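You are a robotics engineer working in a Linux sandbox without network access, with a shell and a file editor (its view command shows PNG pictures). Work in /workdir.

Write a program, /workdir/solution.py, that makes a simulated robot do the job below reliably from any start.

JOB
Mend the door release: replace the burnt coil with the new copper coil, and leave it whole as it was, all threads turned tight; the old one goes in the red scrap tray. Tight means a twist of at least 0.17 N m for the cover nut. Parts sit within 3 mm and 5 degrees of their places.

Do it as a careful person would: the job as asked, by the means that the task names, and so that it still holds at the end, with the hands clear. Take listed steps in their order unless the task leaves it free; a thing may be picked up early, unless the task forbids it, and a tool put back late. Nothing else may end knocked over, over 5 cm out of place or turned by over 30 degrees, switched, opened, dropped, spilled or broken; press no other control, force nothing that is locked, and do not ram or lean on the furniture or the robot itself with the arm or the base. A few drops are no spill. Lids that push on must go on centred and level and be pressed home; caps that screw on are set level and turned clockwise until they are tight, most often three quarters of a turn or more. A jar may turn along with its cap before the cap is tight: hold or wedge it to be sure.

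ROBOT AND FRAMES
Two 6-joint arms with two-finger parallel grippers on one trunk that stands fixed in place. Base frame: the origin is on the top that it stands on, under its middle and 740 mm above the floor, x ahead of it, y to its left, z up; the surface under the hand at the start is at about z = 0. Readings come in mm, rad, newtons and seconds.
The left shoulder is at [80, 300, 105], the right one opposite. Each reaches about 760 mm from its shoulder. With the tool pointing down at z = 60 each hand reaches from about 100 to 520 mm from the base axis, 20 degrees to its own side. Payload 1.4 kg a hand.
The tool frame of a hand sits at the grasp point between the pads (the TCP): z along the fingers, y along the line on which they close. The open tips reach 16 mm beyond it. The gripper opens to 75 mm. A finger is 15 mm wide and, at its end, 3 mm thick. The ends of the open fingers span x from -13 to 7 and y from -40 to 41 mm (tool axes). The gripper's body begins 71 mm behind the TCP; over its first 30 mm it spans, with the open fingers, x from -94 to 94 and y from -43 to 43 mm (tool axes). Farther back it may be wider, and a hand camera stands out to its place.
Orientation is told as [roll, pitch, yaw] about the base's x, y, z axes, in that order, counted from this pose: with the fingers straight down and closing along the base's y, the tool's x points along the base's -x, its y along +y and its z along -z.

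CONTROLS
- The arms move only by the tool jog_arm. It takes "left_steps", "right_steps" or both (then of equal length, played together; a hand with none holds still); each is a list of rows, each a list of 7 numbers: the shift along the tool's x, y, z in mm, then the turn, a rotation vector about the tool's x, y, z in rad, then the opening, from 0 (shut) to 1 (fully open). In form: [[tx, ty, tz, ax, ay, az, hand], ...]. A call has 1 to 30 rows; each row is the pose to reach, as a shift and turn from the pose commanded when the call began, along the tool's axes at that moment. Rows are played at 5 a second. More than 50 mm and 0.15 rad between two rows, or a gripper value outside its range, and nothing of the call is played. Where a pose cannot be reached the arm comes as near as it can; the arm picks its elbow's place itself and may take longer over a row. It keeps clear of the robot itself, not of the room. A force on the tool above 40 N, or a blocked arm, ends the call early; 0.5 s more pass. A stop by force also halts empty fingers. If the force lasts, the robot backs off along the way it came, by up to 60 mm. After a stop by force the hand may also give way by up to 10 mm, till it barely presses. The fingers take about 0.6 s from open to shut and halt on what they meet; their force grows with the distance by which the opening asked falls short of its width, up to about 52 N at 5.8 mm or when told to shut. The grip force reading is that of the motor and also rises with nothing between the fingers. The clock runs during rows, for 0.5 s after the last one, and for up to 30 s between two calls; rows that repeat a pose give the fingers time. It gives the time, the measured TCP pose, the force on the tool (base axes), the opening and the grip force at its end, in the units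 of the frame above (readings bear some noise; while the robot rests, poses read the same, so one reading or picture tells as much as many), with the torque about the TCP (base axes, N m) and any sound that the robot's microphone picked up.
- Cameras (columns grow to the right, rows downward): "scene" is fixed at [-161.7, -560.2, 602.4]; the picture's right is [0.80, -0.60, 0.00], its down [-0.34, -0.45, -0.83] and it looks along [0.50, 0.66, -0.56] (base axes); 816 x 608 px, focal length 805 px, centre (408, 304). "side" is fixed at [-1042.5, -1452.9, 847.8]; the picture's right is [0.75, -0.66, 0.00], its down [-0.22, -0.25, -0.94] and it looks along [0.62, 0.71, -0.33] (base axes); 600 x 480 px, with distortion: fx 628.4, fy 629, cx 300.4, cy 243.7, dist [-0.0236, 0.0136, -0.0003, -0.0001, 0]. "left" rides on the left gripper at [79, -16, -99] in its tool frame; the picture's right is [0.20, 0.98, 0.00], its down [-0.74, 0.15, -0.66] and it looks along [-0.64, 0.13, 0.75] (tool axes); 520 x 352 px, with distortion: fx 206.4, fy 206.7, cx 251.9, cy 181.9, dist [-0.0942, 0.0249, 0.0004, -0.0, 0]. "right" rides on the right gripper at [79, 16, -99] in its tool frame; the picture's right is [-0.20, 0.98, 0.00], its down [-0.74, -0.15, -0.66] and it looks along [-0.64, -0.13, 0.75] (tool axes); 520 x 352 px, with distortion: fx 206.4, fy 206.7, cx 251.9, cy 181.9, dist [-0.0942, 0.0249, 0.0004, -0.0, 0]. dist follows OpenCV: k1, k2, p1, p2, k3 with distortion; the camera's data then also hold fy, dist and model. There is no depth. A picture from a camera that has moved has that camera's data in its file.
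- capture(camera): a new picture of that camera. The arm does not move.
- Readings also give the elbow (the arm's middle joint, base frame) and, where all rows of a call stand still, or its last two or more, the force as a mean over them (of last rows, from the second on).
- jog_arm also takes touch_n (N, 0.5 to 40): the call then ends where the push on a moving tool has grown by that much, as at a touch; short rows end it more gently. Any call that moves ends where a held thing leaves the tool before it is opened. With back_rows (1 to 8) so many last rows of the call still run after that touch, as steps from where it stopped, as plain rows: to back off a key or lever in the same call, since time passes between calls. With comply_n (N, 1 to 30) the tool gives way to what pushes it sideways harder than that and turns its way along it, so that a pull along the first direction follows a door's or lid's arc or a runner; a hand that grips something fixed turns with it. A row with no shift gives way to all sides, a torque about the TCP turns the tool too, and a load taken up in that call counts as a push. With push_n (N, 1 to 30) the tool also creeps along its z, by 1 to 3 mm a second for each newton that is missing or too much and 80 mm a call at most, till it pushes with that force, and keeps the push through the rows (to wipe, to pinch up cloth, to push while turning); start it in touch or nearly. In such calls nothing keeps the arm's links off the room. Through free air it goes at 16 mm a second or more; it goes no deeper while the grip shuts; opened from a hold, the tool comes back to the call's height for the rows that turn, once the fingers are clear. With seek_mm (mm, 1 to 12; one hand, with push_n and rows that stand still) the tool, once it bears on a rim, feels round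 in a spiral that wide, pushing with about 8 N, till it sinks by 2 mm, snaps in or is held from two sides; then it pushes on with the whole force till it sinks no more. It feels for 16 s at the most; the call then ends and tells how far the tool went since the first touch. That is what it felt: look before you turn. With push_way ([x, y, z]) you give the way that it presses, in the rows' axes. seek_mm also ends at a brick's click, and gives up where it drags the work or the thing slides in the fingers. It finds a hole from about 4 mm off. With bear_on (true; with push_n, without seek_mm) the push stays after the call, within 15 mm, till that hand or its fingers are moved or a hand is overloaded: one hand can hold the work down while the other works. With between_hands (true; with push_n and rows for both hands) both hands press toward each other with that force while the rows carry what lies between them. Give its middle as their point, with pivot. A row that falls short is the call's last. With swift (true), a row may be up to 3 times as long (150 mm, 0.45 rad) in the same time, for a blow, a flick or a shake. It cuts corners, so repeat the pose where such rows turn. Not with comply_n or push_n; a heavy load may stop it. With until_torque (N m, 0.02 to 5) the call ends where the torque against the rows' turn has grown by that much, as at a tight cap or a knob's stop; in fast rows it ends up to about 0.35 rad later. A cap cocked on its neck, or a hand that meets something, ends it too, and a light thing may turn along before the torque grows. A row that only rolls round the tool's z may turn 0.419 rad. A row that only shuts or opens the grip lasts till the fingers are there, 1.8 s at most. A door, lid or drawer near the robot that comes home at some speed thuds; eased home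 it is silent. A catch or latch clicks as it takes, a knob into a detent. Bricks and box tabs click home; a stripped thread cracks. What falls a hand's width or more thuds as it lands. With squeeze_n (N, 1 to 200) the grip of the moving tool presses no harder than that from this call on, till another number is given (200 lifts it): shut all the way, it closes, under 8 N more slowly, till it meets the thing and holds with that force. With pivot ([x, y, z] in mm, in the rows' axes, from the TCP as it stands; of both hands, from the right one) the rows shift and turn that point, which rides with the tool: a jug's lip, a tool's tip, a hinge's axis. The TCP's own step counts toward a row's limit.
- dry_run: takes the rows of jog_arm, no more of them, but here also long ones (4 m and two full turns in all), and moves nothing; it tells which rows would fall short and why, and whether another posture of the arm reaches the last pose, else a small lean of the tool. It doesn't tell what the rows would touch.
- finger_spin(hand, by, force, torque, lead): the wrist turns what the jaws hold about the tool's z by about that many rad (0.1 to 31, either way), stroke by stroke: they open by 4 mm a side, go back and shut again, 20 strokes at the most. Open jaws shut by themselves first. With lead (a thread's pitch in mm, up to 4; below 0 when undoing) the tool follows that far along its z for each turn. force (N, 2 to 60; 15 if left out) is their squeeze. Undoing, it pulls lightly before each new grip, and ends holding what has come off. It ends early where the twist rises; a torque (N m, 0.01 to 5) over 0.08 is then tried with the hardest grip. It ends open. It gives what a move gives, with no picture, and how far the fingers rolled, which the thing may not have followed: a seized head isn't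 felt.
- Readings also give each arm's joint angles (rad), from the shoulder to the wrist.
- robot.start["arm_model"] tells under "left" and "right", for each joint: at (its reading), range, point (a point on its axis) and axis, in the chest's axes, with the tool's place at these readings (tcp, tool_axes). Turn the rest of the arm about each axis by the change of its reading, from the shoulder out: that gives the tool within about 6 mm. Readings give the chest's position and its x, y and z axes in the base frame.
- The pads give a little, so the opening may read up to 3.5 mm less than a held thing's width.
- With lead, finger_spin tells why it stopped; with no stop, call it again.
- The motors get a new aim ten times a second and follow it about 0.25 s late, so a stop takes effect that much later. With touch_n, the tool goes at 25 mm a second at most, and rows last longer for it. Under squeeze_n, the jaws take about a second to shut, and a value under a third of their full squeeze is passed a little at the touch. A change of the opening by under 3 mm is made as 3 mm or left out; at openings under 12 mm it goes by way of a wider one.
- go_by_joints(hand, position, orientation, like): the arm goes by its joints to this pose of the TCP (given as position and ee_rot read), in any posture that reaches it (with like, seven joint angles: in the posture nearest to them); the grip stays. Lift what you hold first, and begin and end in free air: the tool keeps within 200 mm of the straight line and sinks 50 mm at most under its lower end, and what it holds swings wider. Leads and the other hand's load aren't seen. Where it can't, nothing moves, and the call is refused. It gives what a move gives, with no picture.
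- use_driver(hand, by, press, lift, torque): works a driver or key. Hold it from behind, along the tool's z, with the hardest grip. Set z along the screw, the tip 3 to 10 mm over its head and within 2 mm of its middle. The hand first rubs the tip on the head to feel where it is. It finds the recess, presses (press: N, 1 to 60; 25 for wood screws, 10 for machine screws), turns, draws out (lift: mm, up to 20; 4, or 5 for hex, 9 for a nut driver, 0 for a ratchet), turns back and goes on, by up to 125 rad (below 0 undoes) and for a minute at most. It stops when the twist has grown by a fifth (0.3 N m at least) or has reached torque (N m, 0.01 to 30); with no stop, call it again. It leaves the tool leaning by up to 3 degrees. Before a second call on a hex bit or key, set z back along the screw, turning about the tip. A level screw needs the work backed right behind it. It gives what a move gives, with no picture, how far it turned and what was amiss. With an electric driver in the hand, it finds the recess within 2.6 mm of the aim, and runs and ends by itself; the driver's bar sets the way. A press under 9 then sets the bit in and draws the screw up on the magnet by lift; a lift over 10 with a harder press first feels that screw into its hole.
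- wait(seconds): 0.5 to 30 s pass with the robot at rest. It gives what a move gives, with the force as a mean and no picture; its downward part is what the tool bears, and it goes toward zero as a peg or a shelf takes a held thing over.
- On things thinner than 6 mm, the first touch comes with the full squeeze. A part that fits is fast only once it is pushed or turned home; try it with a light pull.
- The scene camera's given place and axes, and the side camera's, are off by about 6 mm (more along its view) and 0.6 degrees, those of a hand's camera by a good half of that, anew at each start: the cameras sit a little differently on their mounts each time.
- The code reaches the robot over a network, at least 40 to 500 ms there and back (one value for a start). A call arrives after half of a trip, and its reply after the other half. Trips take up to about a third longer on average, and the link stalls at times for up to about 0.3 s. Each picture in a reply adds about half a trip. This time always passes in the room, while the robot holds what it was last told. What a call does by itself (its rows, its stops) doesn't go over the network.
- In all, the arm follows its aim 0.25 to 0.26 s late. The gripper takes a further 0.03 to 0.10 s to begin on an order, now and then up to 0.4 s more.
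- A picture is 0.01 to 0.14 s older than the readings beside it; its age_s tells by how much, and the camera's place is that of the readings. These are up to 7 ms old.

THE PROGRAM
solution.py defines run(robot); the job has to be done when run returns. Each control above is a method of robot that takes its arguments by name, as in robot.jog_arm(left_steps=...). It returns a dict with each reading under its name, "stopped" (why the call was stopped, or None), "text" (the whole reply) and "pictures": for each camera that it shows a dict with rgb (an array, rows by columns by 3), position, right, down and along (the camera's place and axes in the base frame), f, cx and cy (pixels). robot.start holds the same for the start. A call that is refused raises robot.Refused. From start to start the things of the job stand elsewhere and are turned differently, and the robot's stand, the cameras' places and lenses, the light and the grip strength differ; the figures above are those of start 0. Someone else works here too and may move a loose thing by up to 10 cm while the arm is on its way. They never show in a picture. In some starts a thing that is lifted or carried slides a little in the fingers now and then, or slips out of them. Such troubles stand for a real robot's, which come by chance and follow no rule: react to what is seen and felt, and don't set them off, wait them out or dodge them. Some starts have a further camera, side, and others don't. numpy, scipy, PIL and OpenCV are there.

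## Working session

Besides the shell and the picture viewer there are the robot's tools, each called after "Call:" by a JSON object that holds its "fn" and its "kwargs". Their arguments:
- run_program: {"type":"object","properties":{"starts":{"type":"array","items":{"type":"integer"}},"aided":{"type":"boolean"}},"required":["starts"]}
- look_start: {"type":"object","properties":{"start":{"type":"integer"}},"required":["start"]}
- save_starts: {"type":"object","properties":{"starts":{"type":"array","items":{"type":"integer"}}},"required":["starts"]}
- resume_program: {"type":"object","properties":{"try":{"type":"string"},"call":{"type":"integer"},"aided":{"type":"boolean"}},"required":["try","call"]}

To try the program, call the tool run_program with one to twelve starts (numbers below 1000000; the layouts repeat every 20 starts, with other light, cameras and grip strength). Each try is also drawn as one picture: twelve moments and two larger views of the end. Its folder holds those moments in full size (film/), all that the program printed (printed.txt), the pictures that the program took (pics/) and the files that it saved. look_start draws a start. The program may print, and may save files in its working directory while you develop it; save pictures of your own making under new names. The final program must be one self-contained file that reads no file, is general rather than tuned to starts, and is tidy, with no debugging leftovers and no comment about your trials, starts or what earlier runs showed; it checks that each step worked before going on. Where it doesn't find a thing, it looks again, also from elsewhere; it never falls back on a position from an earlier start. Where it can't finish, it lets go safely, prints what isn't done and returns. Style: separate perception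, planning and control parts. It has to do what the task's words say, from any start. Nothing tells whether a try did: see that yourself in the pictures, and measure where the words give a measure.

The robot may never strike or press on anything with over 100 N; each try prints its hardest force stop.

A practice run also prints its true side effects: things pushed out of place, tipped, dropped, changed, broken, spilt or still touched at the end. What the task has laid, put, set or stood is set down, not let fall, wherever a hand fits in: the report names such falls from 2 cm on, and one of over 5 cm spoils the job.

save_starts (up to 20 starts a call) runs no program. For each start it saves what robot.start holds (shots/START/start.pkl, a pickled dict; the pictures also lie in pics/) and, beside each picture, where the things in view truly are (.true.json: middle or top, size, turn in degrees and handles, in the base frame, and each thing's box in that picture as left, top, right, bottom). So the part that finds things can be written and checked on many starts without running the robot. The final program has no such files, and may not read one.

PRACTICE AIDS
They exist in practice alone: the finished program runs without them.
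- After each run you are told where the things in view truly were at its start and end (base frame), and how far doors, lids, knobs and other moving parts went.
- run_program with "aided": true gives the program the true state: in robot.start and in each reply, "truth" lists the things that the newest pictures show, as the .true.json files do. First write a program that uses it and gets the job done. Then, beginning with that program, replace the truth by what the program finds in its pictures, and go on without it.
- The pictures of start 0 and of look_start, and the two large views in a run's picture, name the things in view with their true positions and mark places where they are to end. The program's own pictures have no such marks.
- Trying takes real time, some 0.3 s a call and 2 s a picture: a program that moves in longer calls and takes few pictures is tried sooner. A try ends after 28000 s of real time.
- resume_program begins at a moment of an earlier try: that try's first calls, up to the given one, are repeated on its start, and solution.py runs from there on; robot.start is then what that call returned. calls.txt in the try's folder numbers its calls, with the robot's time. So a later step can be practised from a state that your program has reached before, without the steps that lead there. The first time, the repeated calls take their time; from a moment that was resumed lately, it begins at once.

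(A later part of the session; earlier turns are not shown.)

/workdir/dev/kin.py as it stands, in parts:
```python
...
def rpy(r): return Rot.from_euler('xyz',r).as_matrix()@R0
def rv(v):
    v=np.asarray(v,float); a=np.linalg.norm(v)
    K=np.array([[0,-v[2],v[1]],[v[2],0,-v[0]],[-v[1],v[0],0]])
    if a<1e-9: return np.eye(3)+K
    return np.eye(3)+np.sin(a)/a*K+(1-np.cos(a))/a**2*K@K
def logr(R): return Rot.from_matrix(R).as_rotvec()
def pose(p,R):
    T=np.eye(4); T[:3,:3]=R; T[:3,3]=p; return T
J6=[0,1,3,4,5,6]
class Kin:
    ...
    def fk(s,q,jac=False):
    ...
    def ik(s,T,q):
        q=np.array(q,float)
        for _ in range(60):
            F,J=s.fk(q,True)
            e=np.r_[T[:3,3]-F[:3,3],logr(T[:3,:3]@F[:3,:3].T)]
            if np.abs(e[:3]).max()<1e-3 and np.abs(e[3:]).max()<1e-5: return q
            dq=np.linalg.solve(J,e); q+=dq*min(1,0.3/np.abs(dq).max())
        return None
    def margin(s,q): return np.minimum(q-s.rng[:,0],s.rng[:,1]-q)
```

```bash
cd /workdir; cat > dev/armdev.py <<'E'
import numpy as np, pickle
from kin import *
np.set_printoptions(precision=4,suppress=True,linewidth=200)
LOG=[]
def TR(p,yaw=0,tilt=0,roll=0):
    """yaw deg; tilt: about tool y"""
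    return pose(p,rpy([0,0,np.radians(yaw)])@rv([0,np.radians(tilt),0])@rv([np.radians(roll),0,0]))
class Arm:
    def __init__(s,robot,side,model=None):
        s.r=robot; s.side=side; s.K=Kin((model or robot.start['arm_model'])[side]); s.upd(robot.start); s.C=s.T.copy(); s.qc=s.q.copy(); s.g=s.w/75
    def upd(s,d):
        s.d=d; s.T=pose(d[s.side+'_position'],rpy(d[s.side+'_ee_rot'])); s.qr=np.array(d[s.side+'_joint angles'])[J6]
        s.q=s.K.ik(s.T,s.qr); s.w=d[s.side+'_grip_width']; s.F=np.array(d[s.side+'_contact_force'])
    def rows(s,Ts,g,quiet=False,**kw):
        rows=[]
        for T in Ts:
            D=np.linalg.inv(s.C)@T
            rows.append([float(x) for x in [*D[:3,3],*logr(D[:3,:3]),g]])
        d=s.r.jog_arm(**{s.side+'_steps':rows},**kw)
        s.C=Ts[-1].copy(); s.qc=s.K.ik(s.C,s.qc); s.g=g; s.upd(d)
        extra=[l for l in d['text'].split('\n') if not l.startswith(('left_','right_','chest','time_s','left joints','right joints'))]
        if not quiet or extra: print(s.side,'t',d['time_s'],'cmd',np.round(s.C[:3,3],1),'err',np.round(s.T[:3,3]-s.C[:3,3],1),'dq',np.round(s.q-s.qc,3),'F',s.F,'w',s.w,d['stopped'],extra)
        LOG.append(('go',s.side,s.C.copy(),s.qc.copy(),s.q.copy(),d,kw))
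        return d
    def go(s,T,g=None,step=25,hold=1,**kw):
        g=s.g if g is None else g
        dp=T[:3,3]-s.C[:3,3]; dr=logr(s.C[:3,:3].T@T[:3,:3])
        n=int(max(1,np.ceil(np.linalg.norm(dp)/step),np.ceil(np.linalg.norm(dr)/0.14)))
        Ts=[pose(s.C[:3,3]+dp*i/n,s.C[:3,:3]@rv(dr*i/n)) for i in range(1,n+1)]
        q=s.qc
        for X in Ts:
            q=s.K.ik(X,q)
            if q is None or s.K.margin(q).min()<0.005:
                print('UNREACHABLE',T[:3,3],None if q is None else s.K.margin(q)); return None
        return s.rows(Ts+[Ts[-1]]*hold,g,**kw)
    def cap(s,n=None,tag=''):
        n=n or s.side
        d=s.r.capture(camera=n); LOG.append(('cap',n,s.T.copy(),s.q.copy(),s.w,tag,d)); return d
def save(): pickle.dump(LOG,open('log.pkl','wb'))
def truth(d):
    T={}
    for t in d['truth']:
        if 'centre' in t: T.setdefault(t['name'],[]).append(t)
    return T
E
cat > solution.py <<'E'
import sys; sys.path.insert(0,'/workdir/dev')
from armdev import *
def run(robot):
    c=np.array(truth(robot.start)['release cover'][0]['centre'])
    L=Arm(robot,'left')
    L.cap()
    L.go(TR([330,250,130]))
    for yaw,dx,dy,z,tilt in [(0,0,0,150,0),(0,0,0,110,0),(0,0,-40,110,0),(0,30,-30,110,0),(0,50,-30,150,0),(0,0,0,130,-20),(-45,0,0,110,0),(-45,20,-30,140,0),(-90,0,0,110,0),(-90,0,-30,110,0),(-90,0,-50,140,0),(-90,0,-80,110,0),(-135,0,-30,120,0),(-90,0,0,130,0),(0,0,0,130,0),(45,0,0,120,0),(45,30,0,120,0),(0,0,0,130,0)]:
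        if L.go(TR([c[0]+dx,c[1]+dy,z],yaw,tilt)): L.cap(tag='geo')
    L.go(TR([c[0]+20,c[1]-20,120],0))
    q0=L.qc.copy()
    for j in range(6):
        a=0.003 if j<3 else 0.008
        for k in list(range(1,11))+list(range(9,-11,-1))+list(range(-9,1)):
            q=q0.copy(); q[j]+=a*k
            L.rows([L.K.fk(q)],1.0,quiet=True)
            if k%2==0: L.cap(tag='j%d'%j)
    for g in (0.8,0.6,0.4,0.2,0):
        L.go(L.C,g,hold=3); L.cap(tag='grip')
    save()
E
```

```text
(no output)
```

Call:
{"fn": "run_program", "kwargs": {"starts": [4], "aided": true}}

```text
start 4: the program ran to its end; ended at 372 s after 405 calls; force stops 0; side effects: none; picture: runs/003_start4/film.png
truly, at the start (base frame, mm): copper coil middle [402.0, 213.0, 22.0], turned 16.0 degrees; release cover middle [285.0, 60.0, 41.0], turned -90.0 degrees; cover nut middle [285.0, 92.0, 70.0], turned -90.0 degrees; cover nut middle [285.0, 28.0, 70.0], turned -90.0 degrees; red scrap tray top [305.0, -215.0, 12.0], turned -90.0 degrees; red scrap tray middle [305.0, -215.0, 22.0], turned -90.0 degrees; yellow duster middle [567.0, -372.0, 21.0], its own corners [[652.0, -328.0, 1.0], [613.0, -416.0, 1.0], [617.0, -401.0, 3.0], [511.0, -282.0, 1.0]], 22% lying open; release leaflet middle [560.0, 101.0, 133.0], turned -89.0 degrees; orange t-shirt middle [567.0, 483.0, 44.0], its own corners (two of the hem, then the upper outer ends) [[473.0, 475.0, 4.0], [577.0, 502.0, 2.0], [486.0, 354.0, 12.0], [498.0, 542.0, 1.0]], the middle of its top edge [677.0, 451.0, 4.0], 12% lying open; repair board middle [305.0, 50.0, 8.0], turned -90.0 degrees; release body middle [285.0, 30.0, 40.0], turned -90.0 degrees
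truly, at the end (base frame, mm): copper coil middle [402.0, 213.0, 22.0], turned 16.0 degrees; release cover middle [285.0, 60.0, 41.0], turned -90.0 degrees; cover nut middle [285.0, 92.0, 70.0], turned -90.0 degrees; cover nut middle [285.0, 28.0, 70.0], turned -90.0 degrees; red scrap tray top [305.0, -215.0, 12.0], turned -90.0 degrees; release body middle [285.0, 30.0, 40.0], turned -90.0 degrees; repair board middle [305.0, 50.0, 8.0], turned -90.0 degrees; red scrap tray middle [305.0, -215.0, 22.0], turned -90.0 degrees; yellow duster middle [567.0, -372.0, 21.0], its own corners [[652.0, -328.0, 1.0], [613.0, -416.0, 1.0], [617.0, -401.0, 3.0], [511.0, -282.0, 1.0]], 22% lying open; release leaflet middle [560.0, 101.0, 133.0], turned -89.0 degrees
]
left t 13.0 cmd [285.  60. 130.] err [-3.5 -1.1 -2. ] dq [-0.001  0.018 -0.015  0.021 -0.024 -0.013] F [ 4.4 -4.   2.2] w 74.9 None []
left t 16.0 cmd [285.  60. 110.] err [-0.1  1.1  0.8] dq [ 0.006 -0.019  0.021 -0.018  0.022  0.021] F [-6.7  6.8 -3.6] w 74.9 None []
UNREACHABLE [305.  30. 140.] [ 2.1907  1.492   0.9984 -0.0051  1.5359  2.0162]
left t 18.8 cmd [285.  60. 110.] err [ 3.5  0.8 -3.3] dq [-0.005  0.019 -0.01   0.001  0.014  0.021] F [ 4.9 -6.1  2.7] w 74.9 None []
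left t 20.8 cmd [285.  30. 110.] err [2.6 4.5 2. ] dq [-0.006 -0.026  0.029 -0.019  0.014 -0.013] F [-5.2 10.  -3.9] w 74.9 None []
left t 22.8 cmd [285.  10. 140.] err [4.1 2.1 2.4] dq [-0.004 -0.021  0.021 -0.021  0.015 -0.014] F [-5.1 10.4 -5.7] w 74.9 None []
left t 24.8 cmd [285. -20. 110.] err [0.9 8.5 5.8] dq [-0.006 -0.013  0.003  0.026  0.015 -0.016] F [-4.7  9.9 -3.6] w 74.9 None []
left t 27.6 cmd [285.  30. 120.] err [ 0.7  0.9 -4.2] dq [ 0.003  0.03  -0.02   0.019  0.015  0.023] F [ 4.9 -7.   2.1] w 74.9 None []
left t 30.4 cmd [285.  60. 130.] err [ 1.3  0.8 -8.9] dq [ 0.004  0.015  0.019 -0.014  0.014 -0.02 ] F [-2.1  3.6 -3.4] w 74.9 None []
left t 34.3 cmd [285.  60. 130.] err [ 2.1 -0.2 -6. ] dq [ 0.006  0.025 -0.009  0.     0.014 -0.022] F [ 7.1 -8.3  2.8] w 74.9 None []
left t 37.1 cmd [285.  60. 120.] err [ 0.7  2.  -4.3] dq [ 0.002  0.029 -0.02   0.021  0.015 -0.022] F [ 6.1 -5.7  2.7] w 74.9 None []
left t 39.2 cmd [315.  60. 120.] err [-1.4  3.2  0.4] dq [ 0.001 -0.016  0.017 -0.003  0.014  0.015] F [-7.7  5.2 -4.2] w 74.9 None []
left t 42.0 cmd [285.  60. 130.] err [1.7 2.4 0. ] dq [-0.005 -0.016  0.019 -0.015  0.012  0.019] F [-5.7  5.1 -3.6] w 74.9 None []
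left t 43.9 cmd [305.  40. 120.] err [1.3 4.2 0.1] dq [-0.007 -0.023  0.03  -0.02   0.011  0.009] F [-6.6  7.2 -3.9] w 74.9 None []
left t 361.8 cmd [305.  40. 120.] err [-0.6 -2.2  0.1] dq [-0.     0.002 -0.002 -0.004 -0.015 -0.012] F [-0.6  1.1 -1.1] w 60.0 None []
left t 364.2 cmd [305.  40. 120.] err [-0.8 -2.5  0.2] dq [ 0.001  0.002 -0.003 -0.003 -0.015 -0.013] F [-0.5  2.2 -0.5] w 44.8 None []
left t 366.6 cmd [305.  40. 120.] err [-0.7 -2.6  0.2] dq [ 0.001  0.003 -0.003 -0.003 -0.015 -0.011] F [-1.2  2.3 -0.1] w 30.0 None []
left t 369.0 cmd [305.  40. 120.] err [-0.5 -2.4  0.2] dq [-0.     0.002 -0.003 -0.003 -0.015 -0.01 ] F [-0.3  0.9 -1.3] w 14.8 None []
left t 371.3 cmd [305.  40. 120.] err [-0.7 -2.6  0.3] dq [ 0.001  0.003 -0.004 -0.003 -0.015 -0.011] F [-1.5  2.  -1.8] w 0.0 None []
```

```bash
cd /workdir; python3 - <<'E'
import sys,pickle; sys.path.insert(0,'dev')
from kin import *
import cv2
np.set_printoptions(precision=1,suppress=True,linewidth=220)
L=pickle.load(open('runs/003_start4/log.pkl','rb'))
ims=[e[-1]['pictures']['left']['rgb'][:,:,::-1] for e in L if e[0]=='cap' and e[5]=='geo']
print(len(ims))
while len(ims)%3: ims.append(ims[0]*0)
cv2.imwrite('dev/a.png',np.vstack([np.hstack(ims[i*3:i*3+3]) for i in range(len(ims)//3)]))
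G=[e for e in L if e[0]=='go']
G=G[-245:-5]
for j in range(6):
    g=G[j*40:j*40+40]
    q0=g[-1][3]
    print('joint',j)
    print(' cmd',np.array([e[3][j]-q0[j] for e in g]).__mul__(1000).round().astype(int))
    print(' act',np.array([e[4][j]-q0[j] for e in g]).__mul__(1000).round().astype(int))
E
```

```text
16
joint 0
 cmd [  3   6   9  12  15  18  21  24  27  30  27  24  21  18  15  12   9   6   3   0  -3  -6  -9 -12 -15 -18 -21 -24 -27 -30 -27 -24 -21 -18 -15 -12  -9  -6  -3   0]
 act [ -6  -2   0   7  11  11  12  13  21  25  25  22  22  22  21  20  18  18  11   4   3   1  -2  -4 -11 -12 -13 -16 -20 -24 -25 -24 -23 -22 -20 -16 -13 -11 -12  -9]
joint 1
 cmd [  3   6   9  12  15  18  21  24  27  30  27  24  21  18  15  12   9   6   3   0  -3  -6  -9 -12 -15 -18 -21 -24 -27 -30 -27 -24 -21 -18 -15 -12  -9  -6  -3   0]
 act [-13 -15 -14 -15 -13  -8  -7   1   1   1   6   5   7   7   6   6   5   8   8   7   7   7   5   5   6   5   4   4   3   4   2   2   2   3   2   3   2   2   2   2]
joint 2
 cmd [  3   6   9  12  15  18  21  24  27  30  27  24  21  18  15  12   9   6   3   0  -3  -6  -9 -12 -15 -18 -21 -24 -27 -30 -27 -24 -21 -18 -15 -12  -9  -6  -3   0]
 act [  2   2   3   4   4   8   9   9  13  13  14  14  21  19  20  19  18  17  16  14  14   3   3  -3  -5  -8  -7  -9 -17 -19 -18 -17 -17 -18 -19 -19 -17 -18 -17 -14]
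joint 3
 cmd [  8  16  24  32  40  48  56  64  72  80  72  64  56  48  40  32  24  16   8   0  -8 -16 -24 -32 -40 -48 -56 -64 -72 -80 -72 -64 -56 -48 -40 -32 -24 -16  -8   0]
 act [ -2  -3  10  13  25  26  39  46  50  68  67  66  63  63  63  54  44  33  29  22  16   1  -4  -9 -16 -34 -42 -49 -59 -63 -66 -63 -62 -61 -59 -52 -44 -33 -30 -23]
joint 4
 cmd [  8  16  24  32  40  48  56  64  72  80  72  64  56  48  40  32  24  16   8   0  -8 -16 -24 -32 -40 -48 -56 -64 -72 -80 -72 -64 -56 -48 -40 -32 -24 -16  -8   0]
 act [  6   6   9  11  21  28  34  41  50  57  60  59  58  55  56  51  41  39  29  24  10   7  -5  -7 -17 -30 -31 -44 -56 -58 -58 -56 -56 -54 -53 -53 -48 -41 -31 -23]
joint 5
 cmd [  8  16  24  32  40  48  56  64  72  80  72  64  56  48  40  32  24  16   8   0  -8 -16 -24 -32 -40 -48 -56 -64 -72 -80 -72 -64 -56 -48 -40 -32 -24 -16  -8   0]
 act [  3   4   9  11  26  29  40  47  56  60  61  60  60  59  55  51  38  33  26  14   7  -4 -11 -15 -22 -34 -40 -46 -58 -63 -64 -61 -61 -61 -58 -44 -41 -37 -23 -17]
```

View /workdir/dev/a.png

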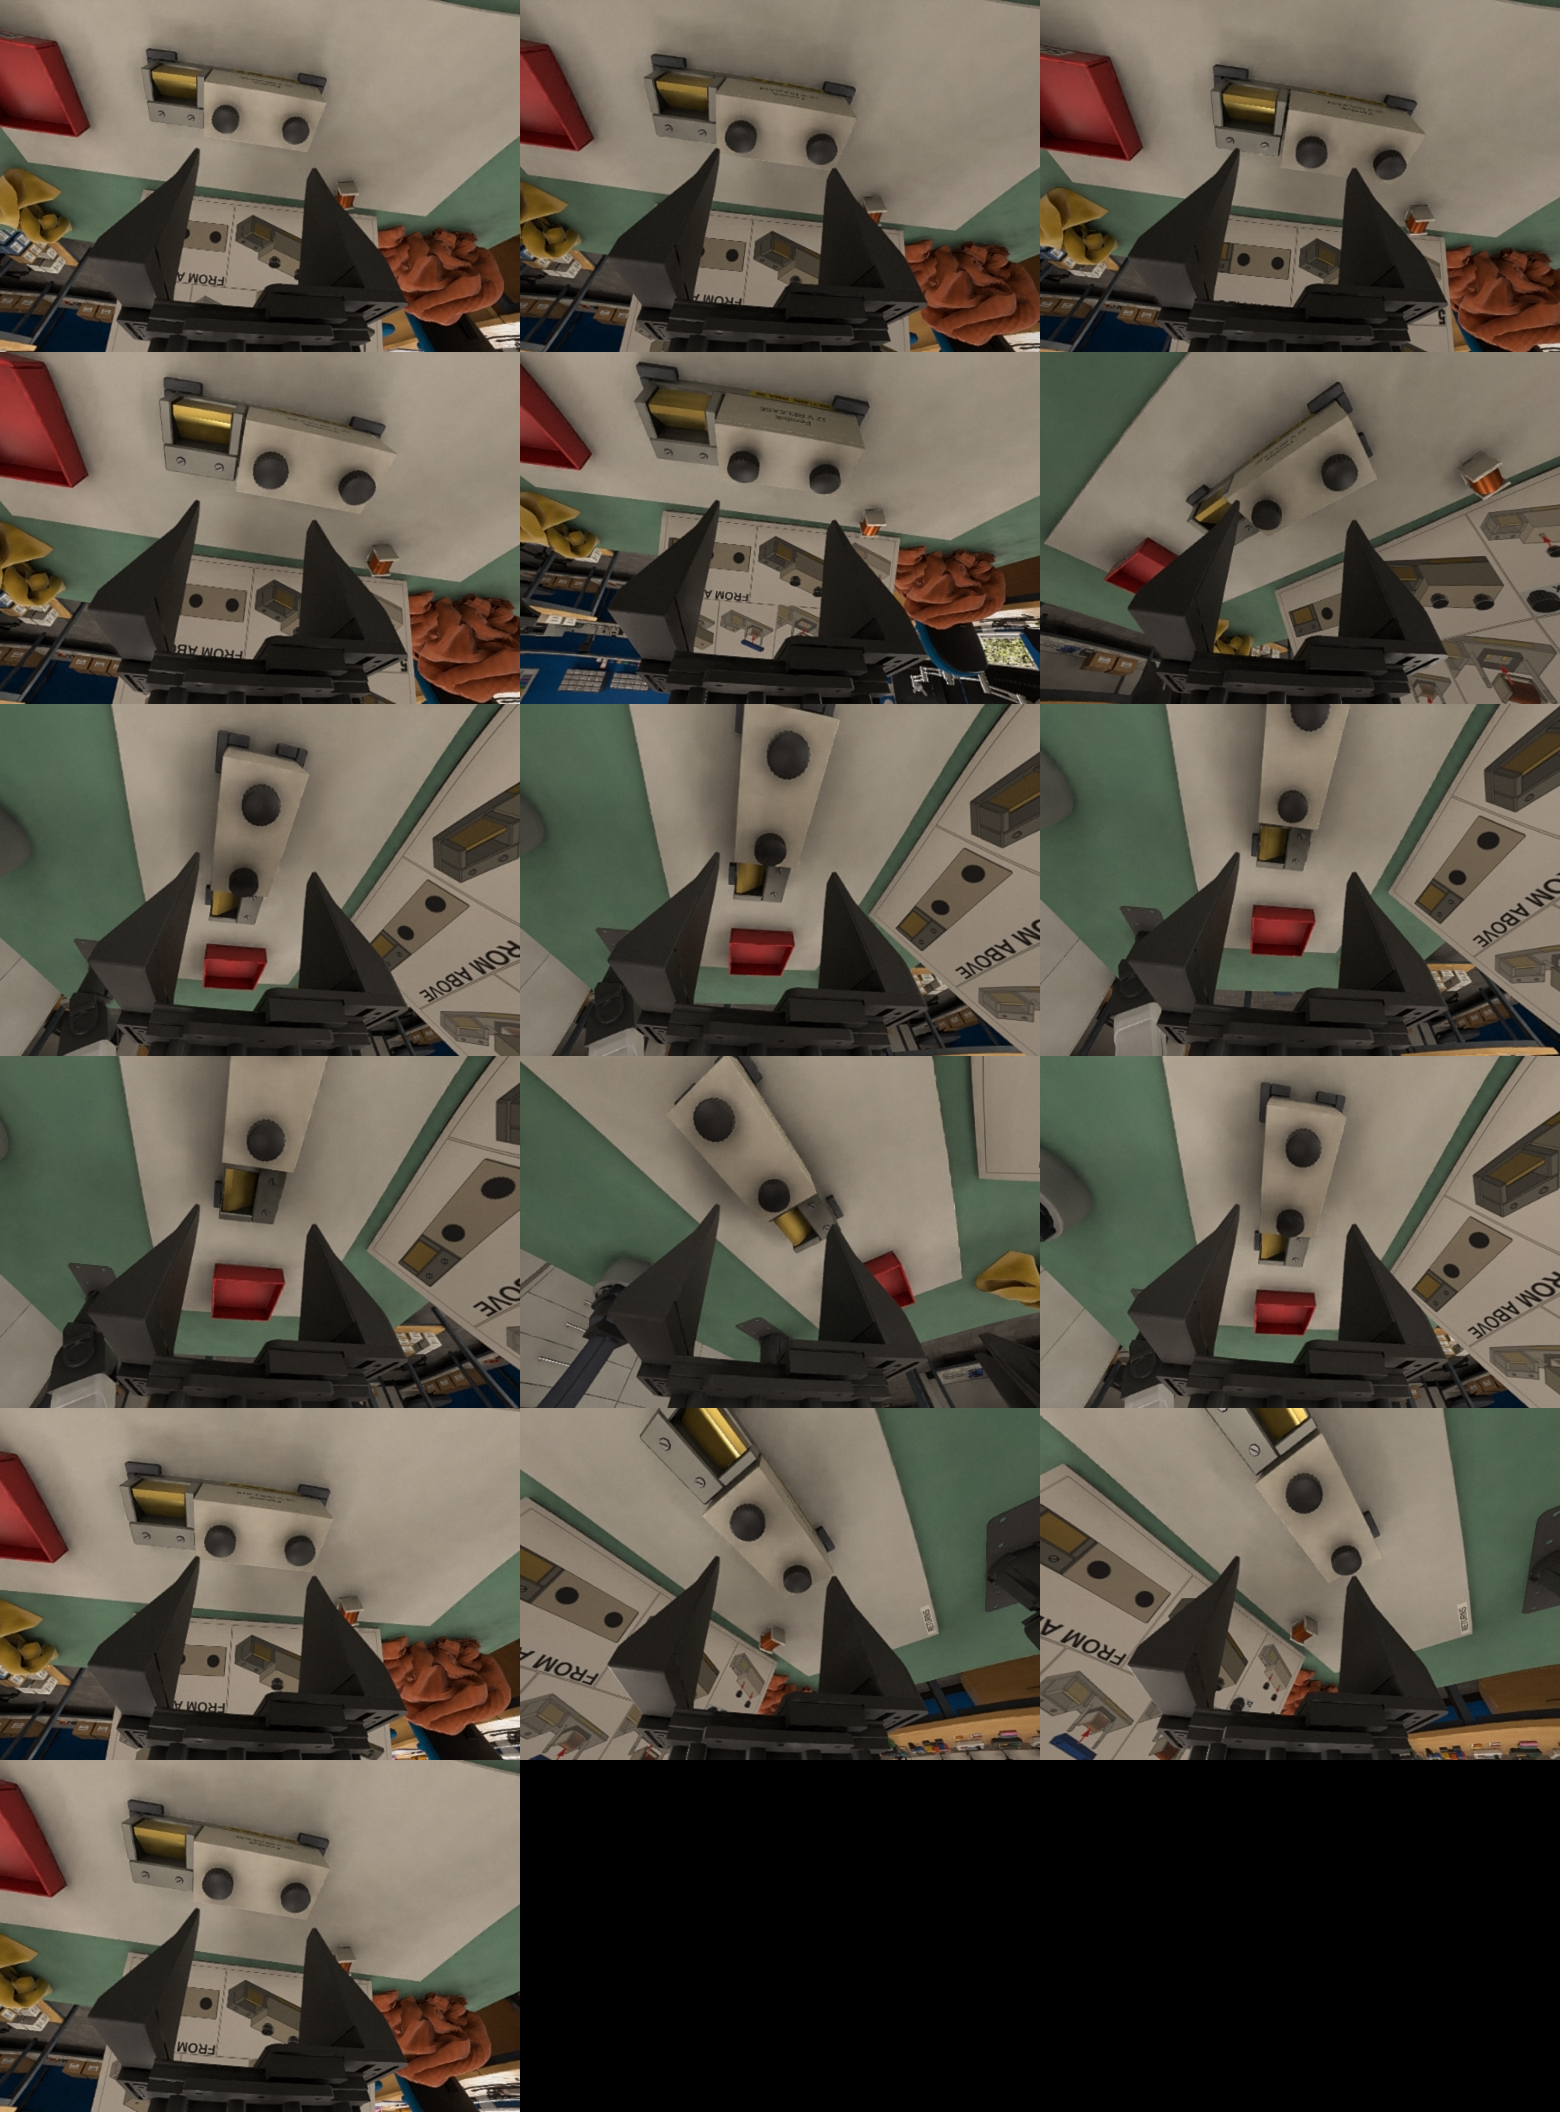

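```bash
cd /workdir; python3 - <<'E'
import sys,pickle; sys.path.insert(0,'dev')
import cv2, numpy as np
L=pickle.load(open('runs/003_start4/log.pkl','rb'))
ims=[e[-1]['pictures']['left']['rgb'][:,:,::-1] for e in L if e[0]=='cap' and e[5]=='geo']
def z(im,x0,y0,x1,y1,k=5):
    c=(255*(im[y0:y1,x0:x1]/200.).clip(0,1)**0.8).astype(np.uint8)
    return cv2.resize(c,None,fx=k,fy=k,interpolation=cv2.INTER_CUBIC)
cv2.imwrite('dev/a.png',np.vstack([z(ims[3],140,10,410,170),z(ims[4],100,0,370,150)]))
E
```

```text
(no output)
```

View /workdir/dev/a.png

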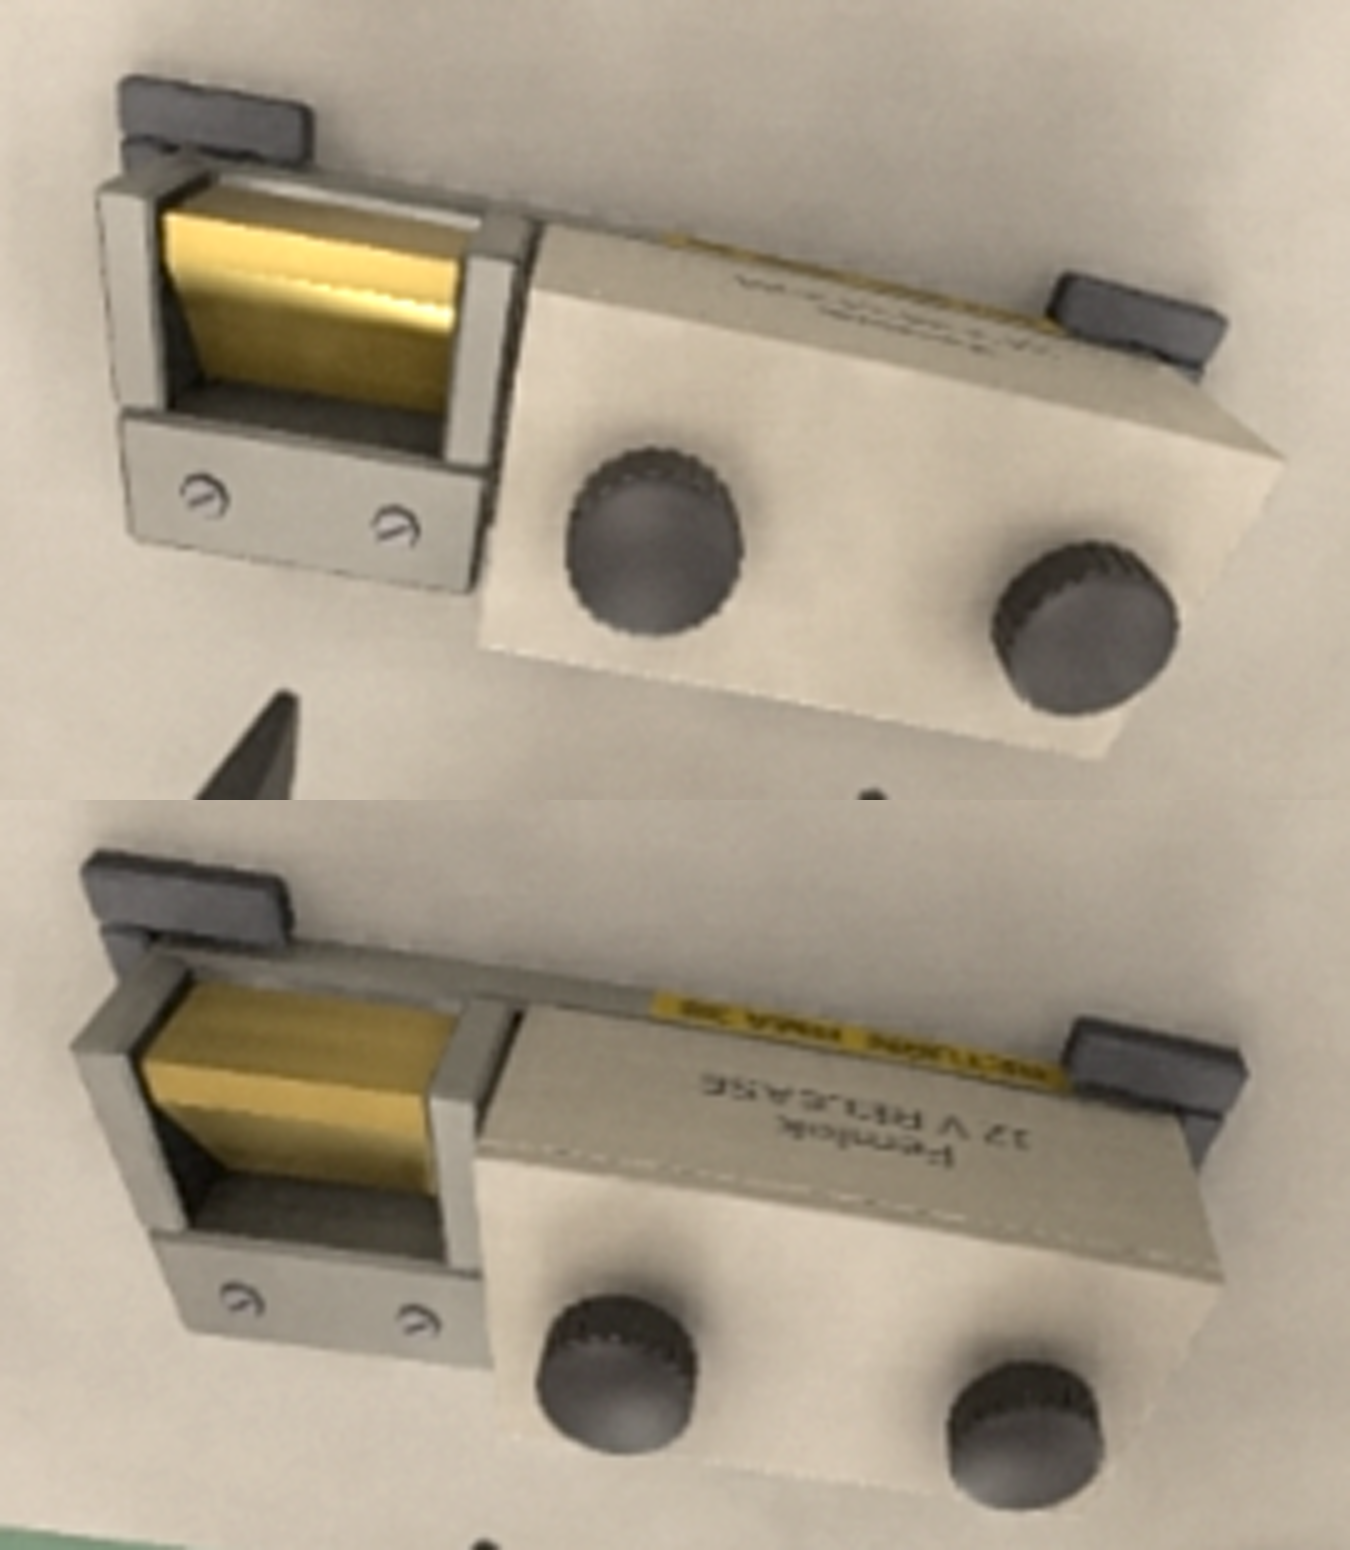

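```bash
cd /workdir; python3 - <<'E'
import sys,pickle; sys.path.insert(0,'dev')
import cv2, numpy as np
from kin import *
np.set_printoptions(precision=1,suppress=True,linewidth=220)
L=pickle.load(open('runs/003_start4/log.pkl','rb'))
P=[e[-1]['pictures']['left'] for e in L if e[0]=='cap' and e[5]=='geo']
def u3(x,y): return [140+(x+.5)/5-.5,10+(y+.5)/5-.5]
def u4(x,y): return [100+(x+.5)/5-.5,(y-800+.5)/5-.5]
p=P[3];K=np.array([[p['f'],0,p['cx']],[0,p['fy'],p['cy']],[0,0,1]]);D=p['dist']
X3=np.array([[-27,-54,62],[-27,54,62],[27,54,62],[27,-54,62],[-27,-54,20.]]);x3=np.array([u3(530,288),u3(1285,460),u3(1103,758),u3(478,645),u3(547,228)])
X4=np.array([[-27,-54,62],[-27,54,62],[27,-54,62],[-27,-54,20.],[-27,54,20]]);x4=np.array([u4(476,1158),u4(1224,1279),u4(500,1438),u4(528,1012),u4(1178,1118)])
Ts=[]
for X,x,p in((X3,x3,P[3]),(X4,x4,P[4])):
    R=np.array([p['right'],p['down'],p['along']]); t=-R@(p['position']-[285,60,0])
    ok,r,tt=cv2.solvePnP(X,x,K,D,logr(R).copy(),t.copy(),True)
    R2=rv(r.ravel()); print(-R2.T@tt.ravel(),p['position']-[285,60,0],np.degrees(logr(R2.T@R)), (cv2.projectPoints(X,r,tt,K,D)[0][:,0]-x).ravel())
    Ts.append(np.c_[R2,tt.ravel()])
for n,a,b in [('screw1',(205,495),(242,1302)),('screw2',(396,527),(419,1324)),('wallA near out',(100,188),(76,1047)),('wallA near in',(152,197),(131,1056)),('wallB in',(470,255),(432,1098)),('wallB out',(515,260),(476,1103)),('plate near A',(120,412),(152,1236)),('plate far A',(131,535),(187,1328)),('jigA bot out',(125,75),(92,851)),('jigA bot in',(312,105),(285,877)),('jigB out top',(1228,322),(1247,1075)),('jigB in bot',(1065,271),(1077,1017)),('brass A',(163,212),(143,1057)),('brass B',(462,257),(429,1095)),('label',(672,233),(655,990))]:
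    a=cv2.undistortPoints(np.array([[u3(*a)]]),K,D)[0,0]; b=cv2.undistortPoints(np.array([[u4(*b)]]),K,D)[0,0]
    X=cv2.triangulatePoints(Ts[0],Ts[1],a,b); print(n,(X[:3]/X[3]).ravel())
E
```

```text
[-60.  -48.5 207. ] [-53.2 -47.7 212.8] [-1.1 -1.4 -2.5] [-0.1 -0.   0.1 -0.4 -0.5  0.3  0.2  0.3  0.2 -0.1]
[-112.9  -19.1  192.6] [-108.3  -17.5  197.6] [ 0.4 -0.9 -2.6] [-0.5  0.2  0.2 -0.2  0.5  0.1  0.2 -0.5 -0.4  0.4]
screw1 [  16.4 -102.6   46.7]
screw2 [ 16.  -70.7  47.5]
wallA near out [ -26.5 -115.9   45.3]
wallA near in [ -26.4 -108.    45.9]
wallB in [-26.5 -63.2  47.7]
wallB out [-27.  -56.8  48.4]
plate near A [   5.5 -116.    45. ]
plate far A [  28.  -117.7   42.4]
jigA bot out [ -35.9 -126.     6.4]
jigA bot in [-36.3 -95.    7.3]
jigB out top [-35.5  62.5  17.3]
jigB in bot [-36.2  33.8  11.3]
brass A [ -23.8 -108.5   41.4]
brass B [-25.5 -64.4  45.3]
label [-28.7 -34.3  11.7]
```

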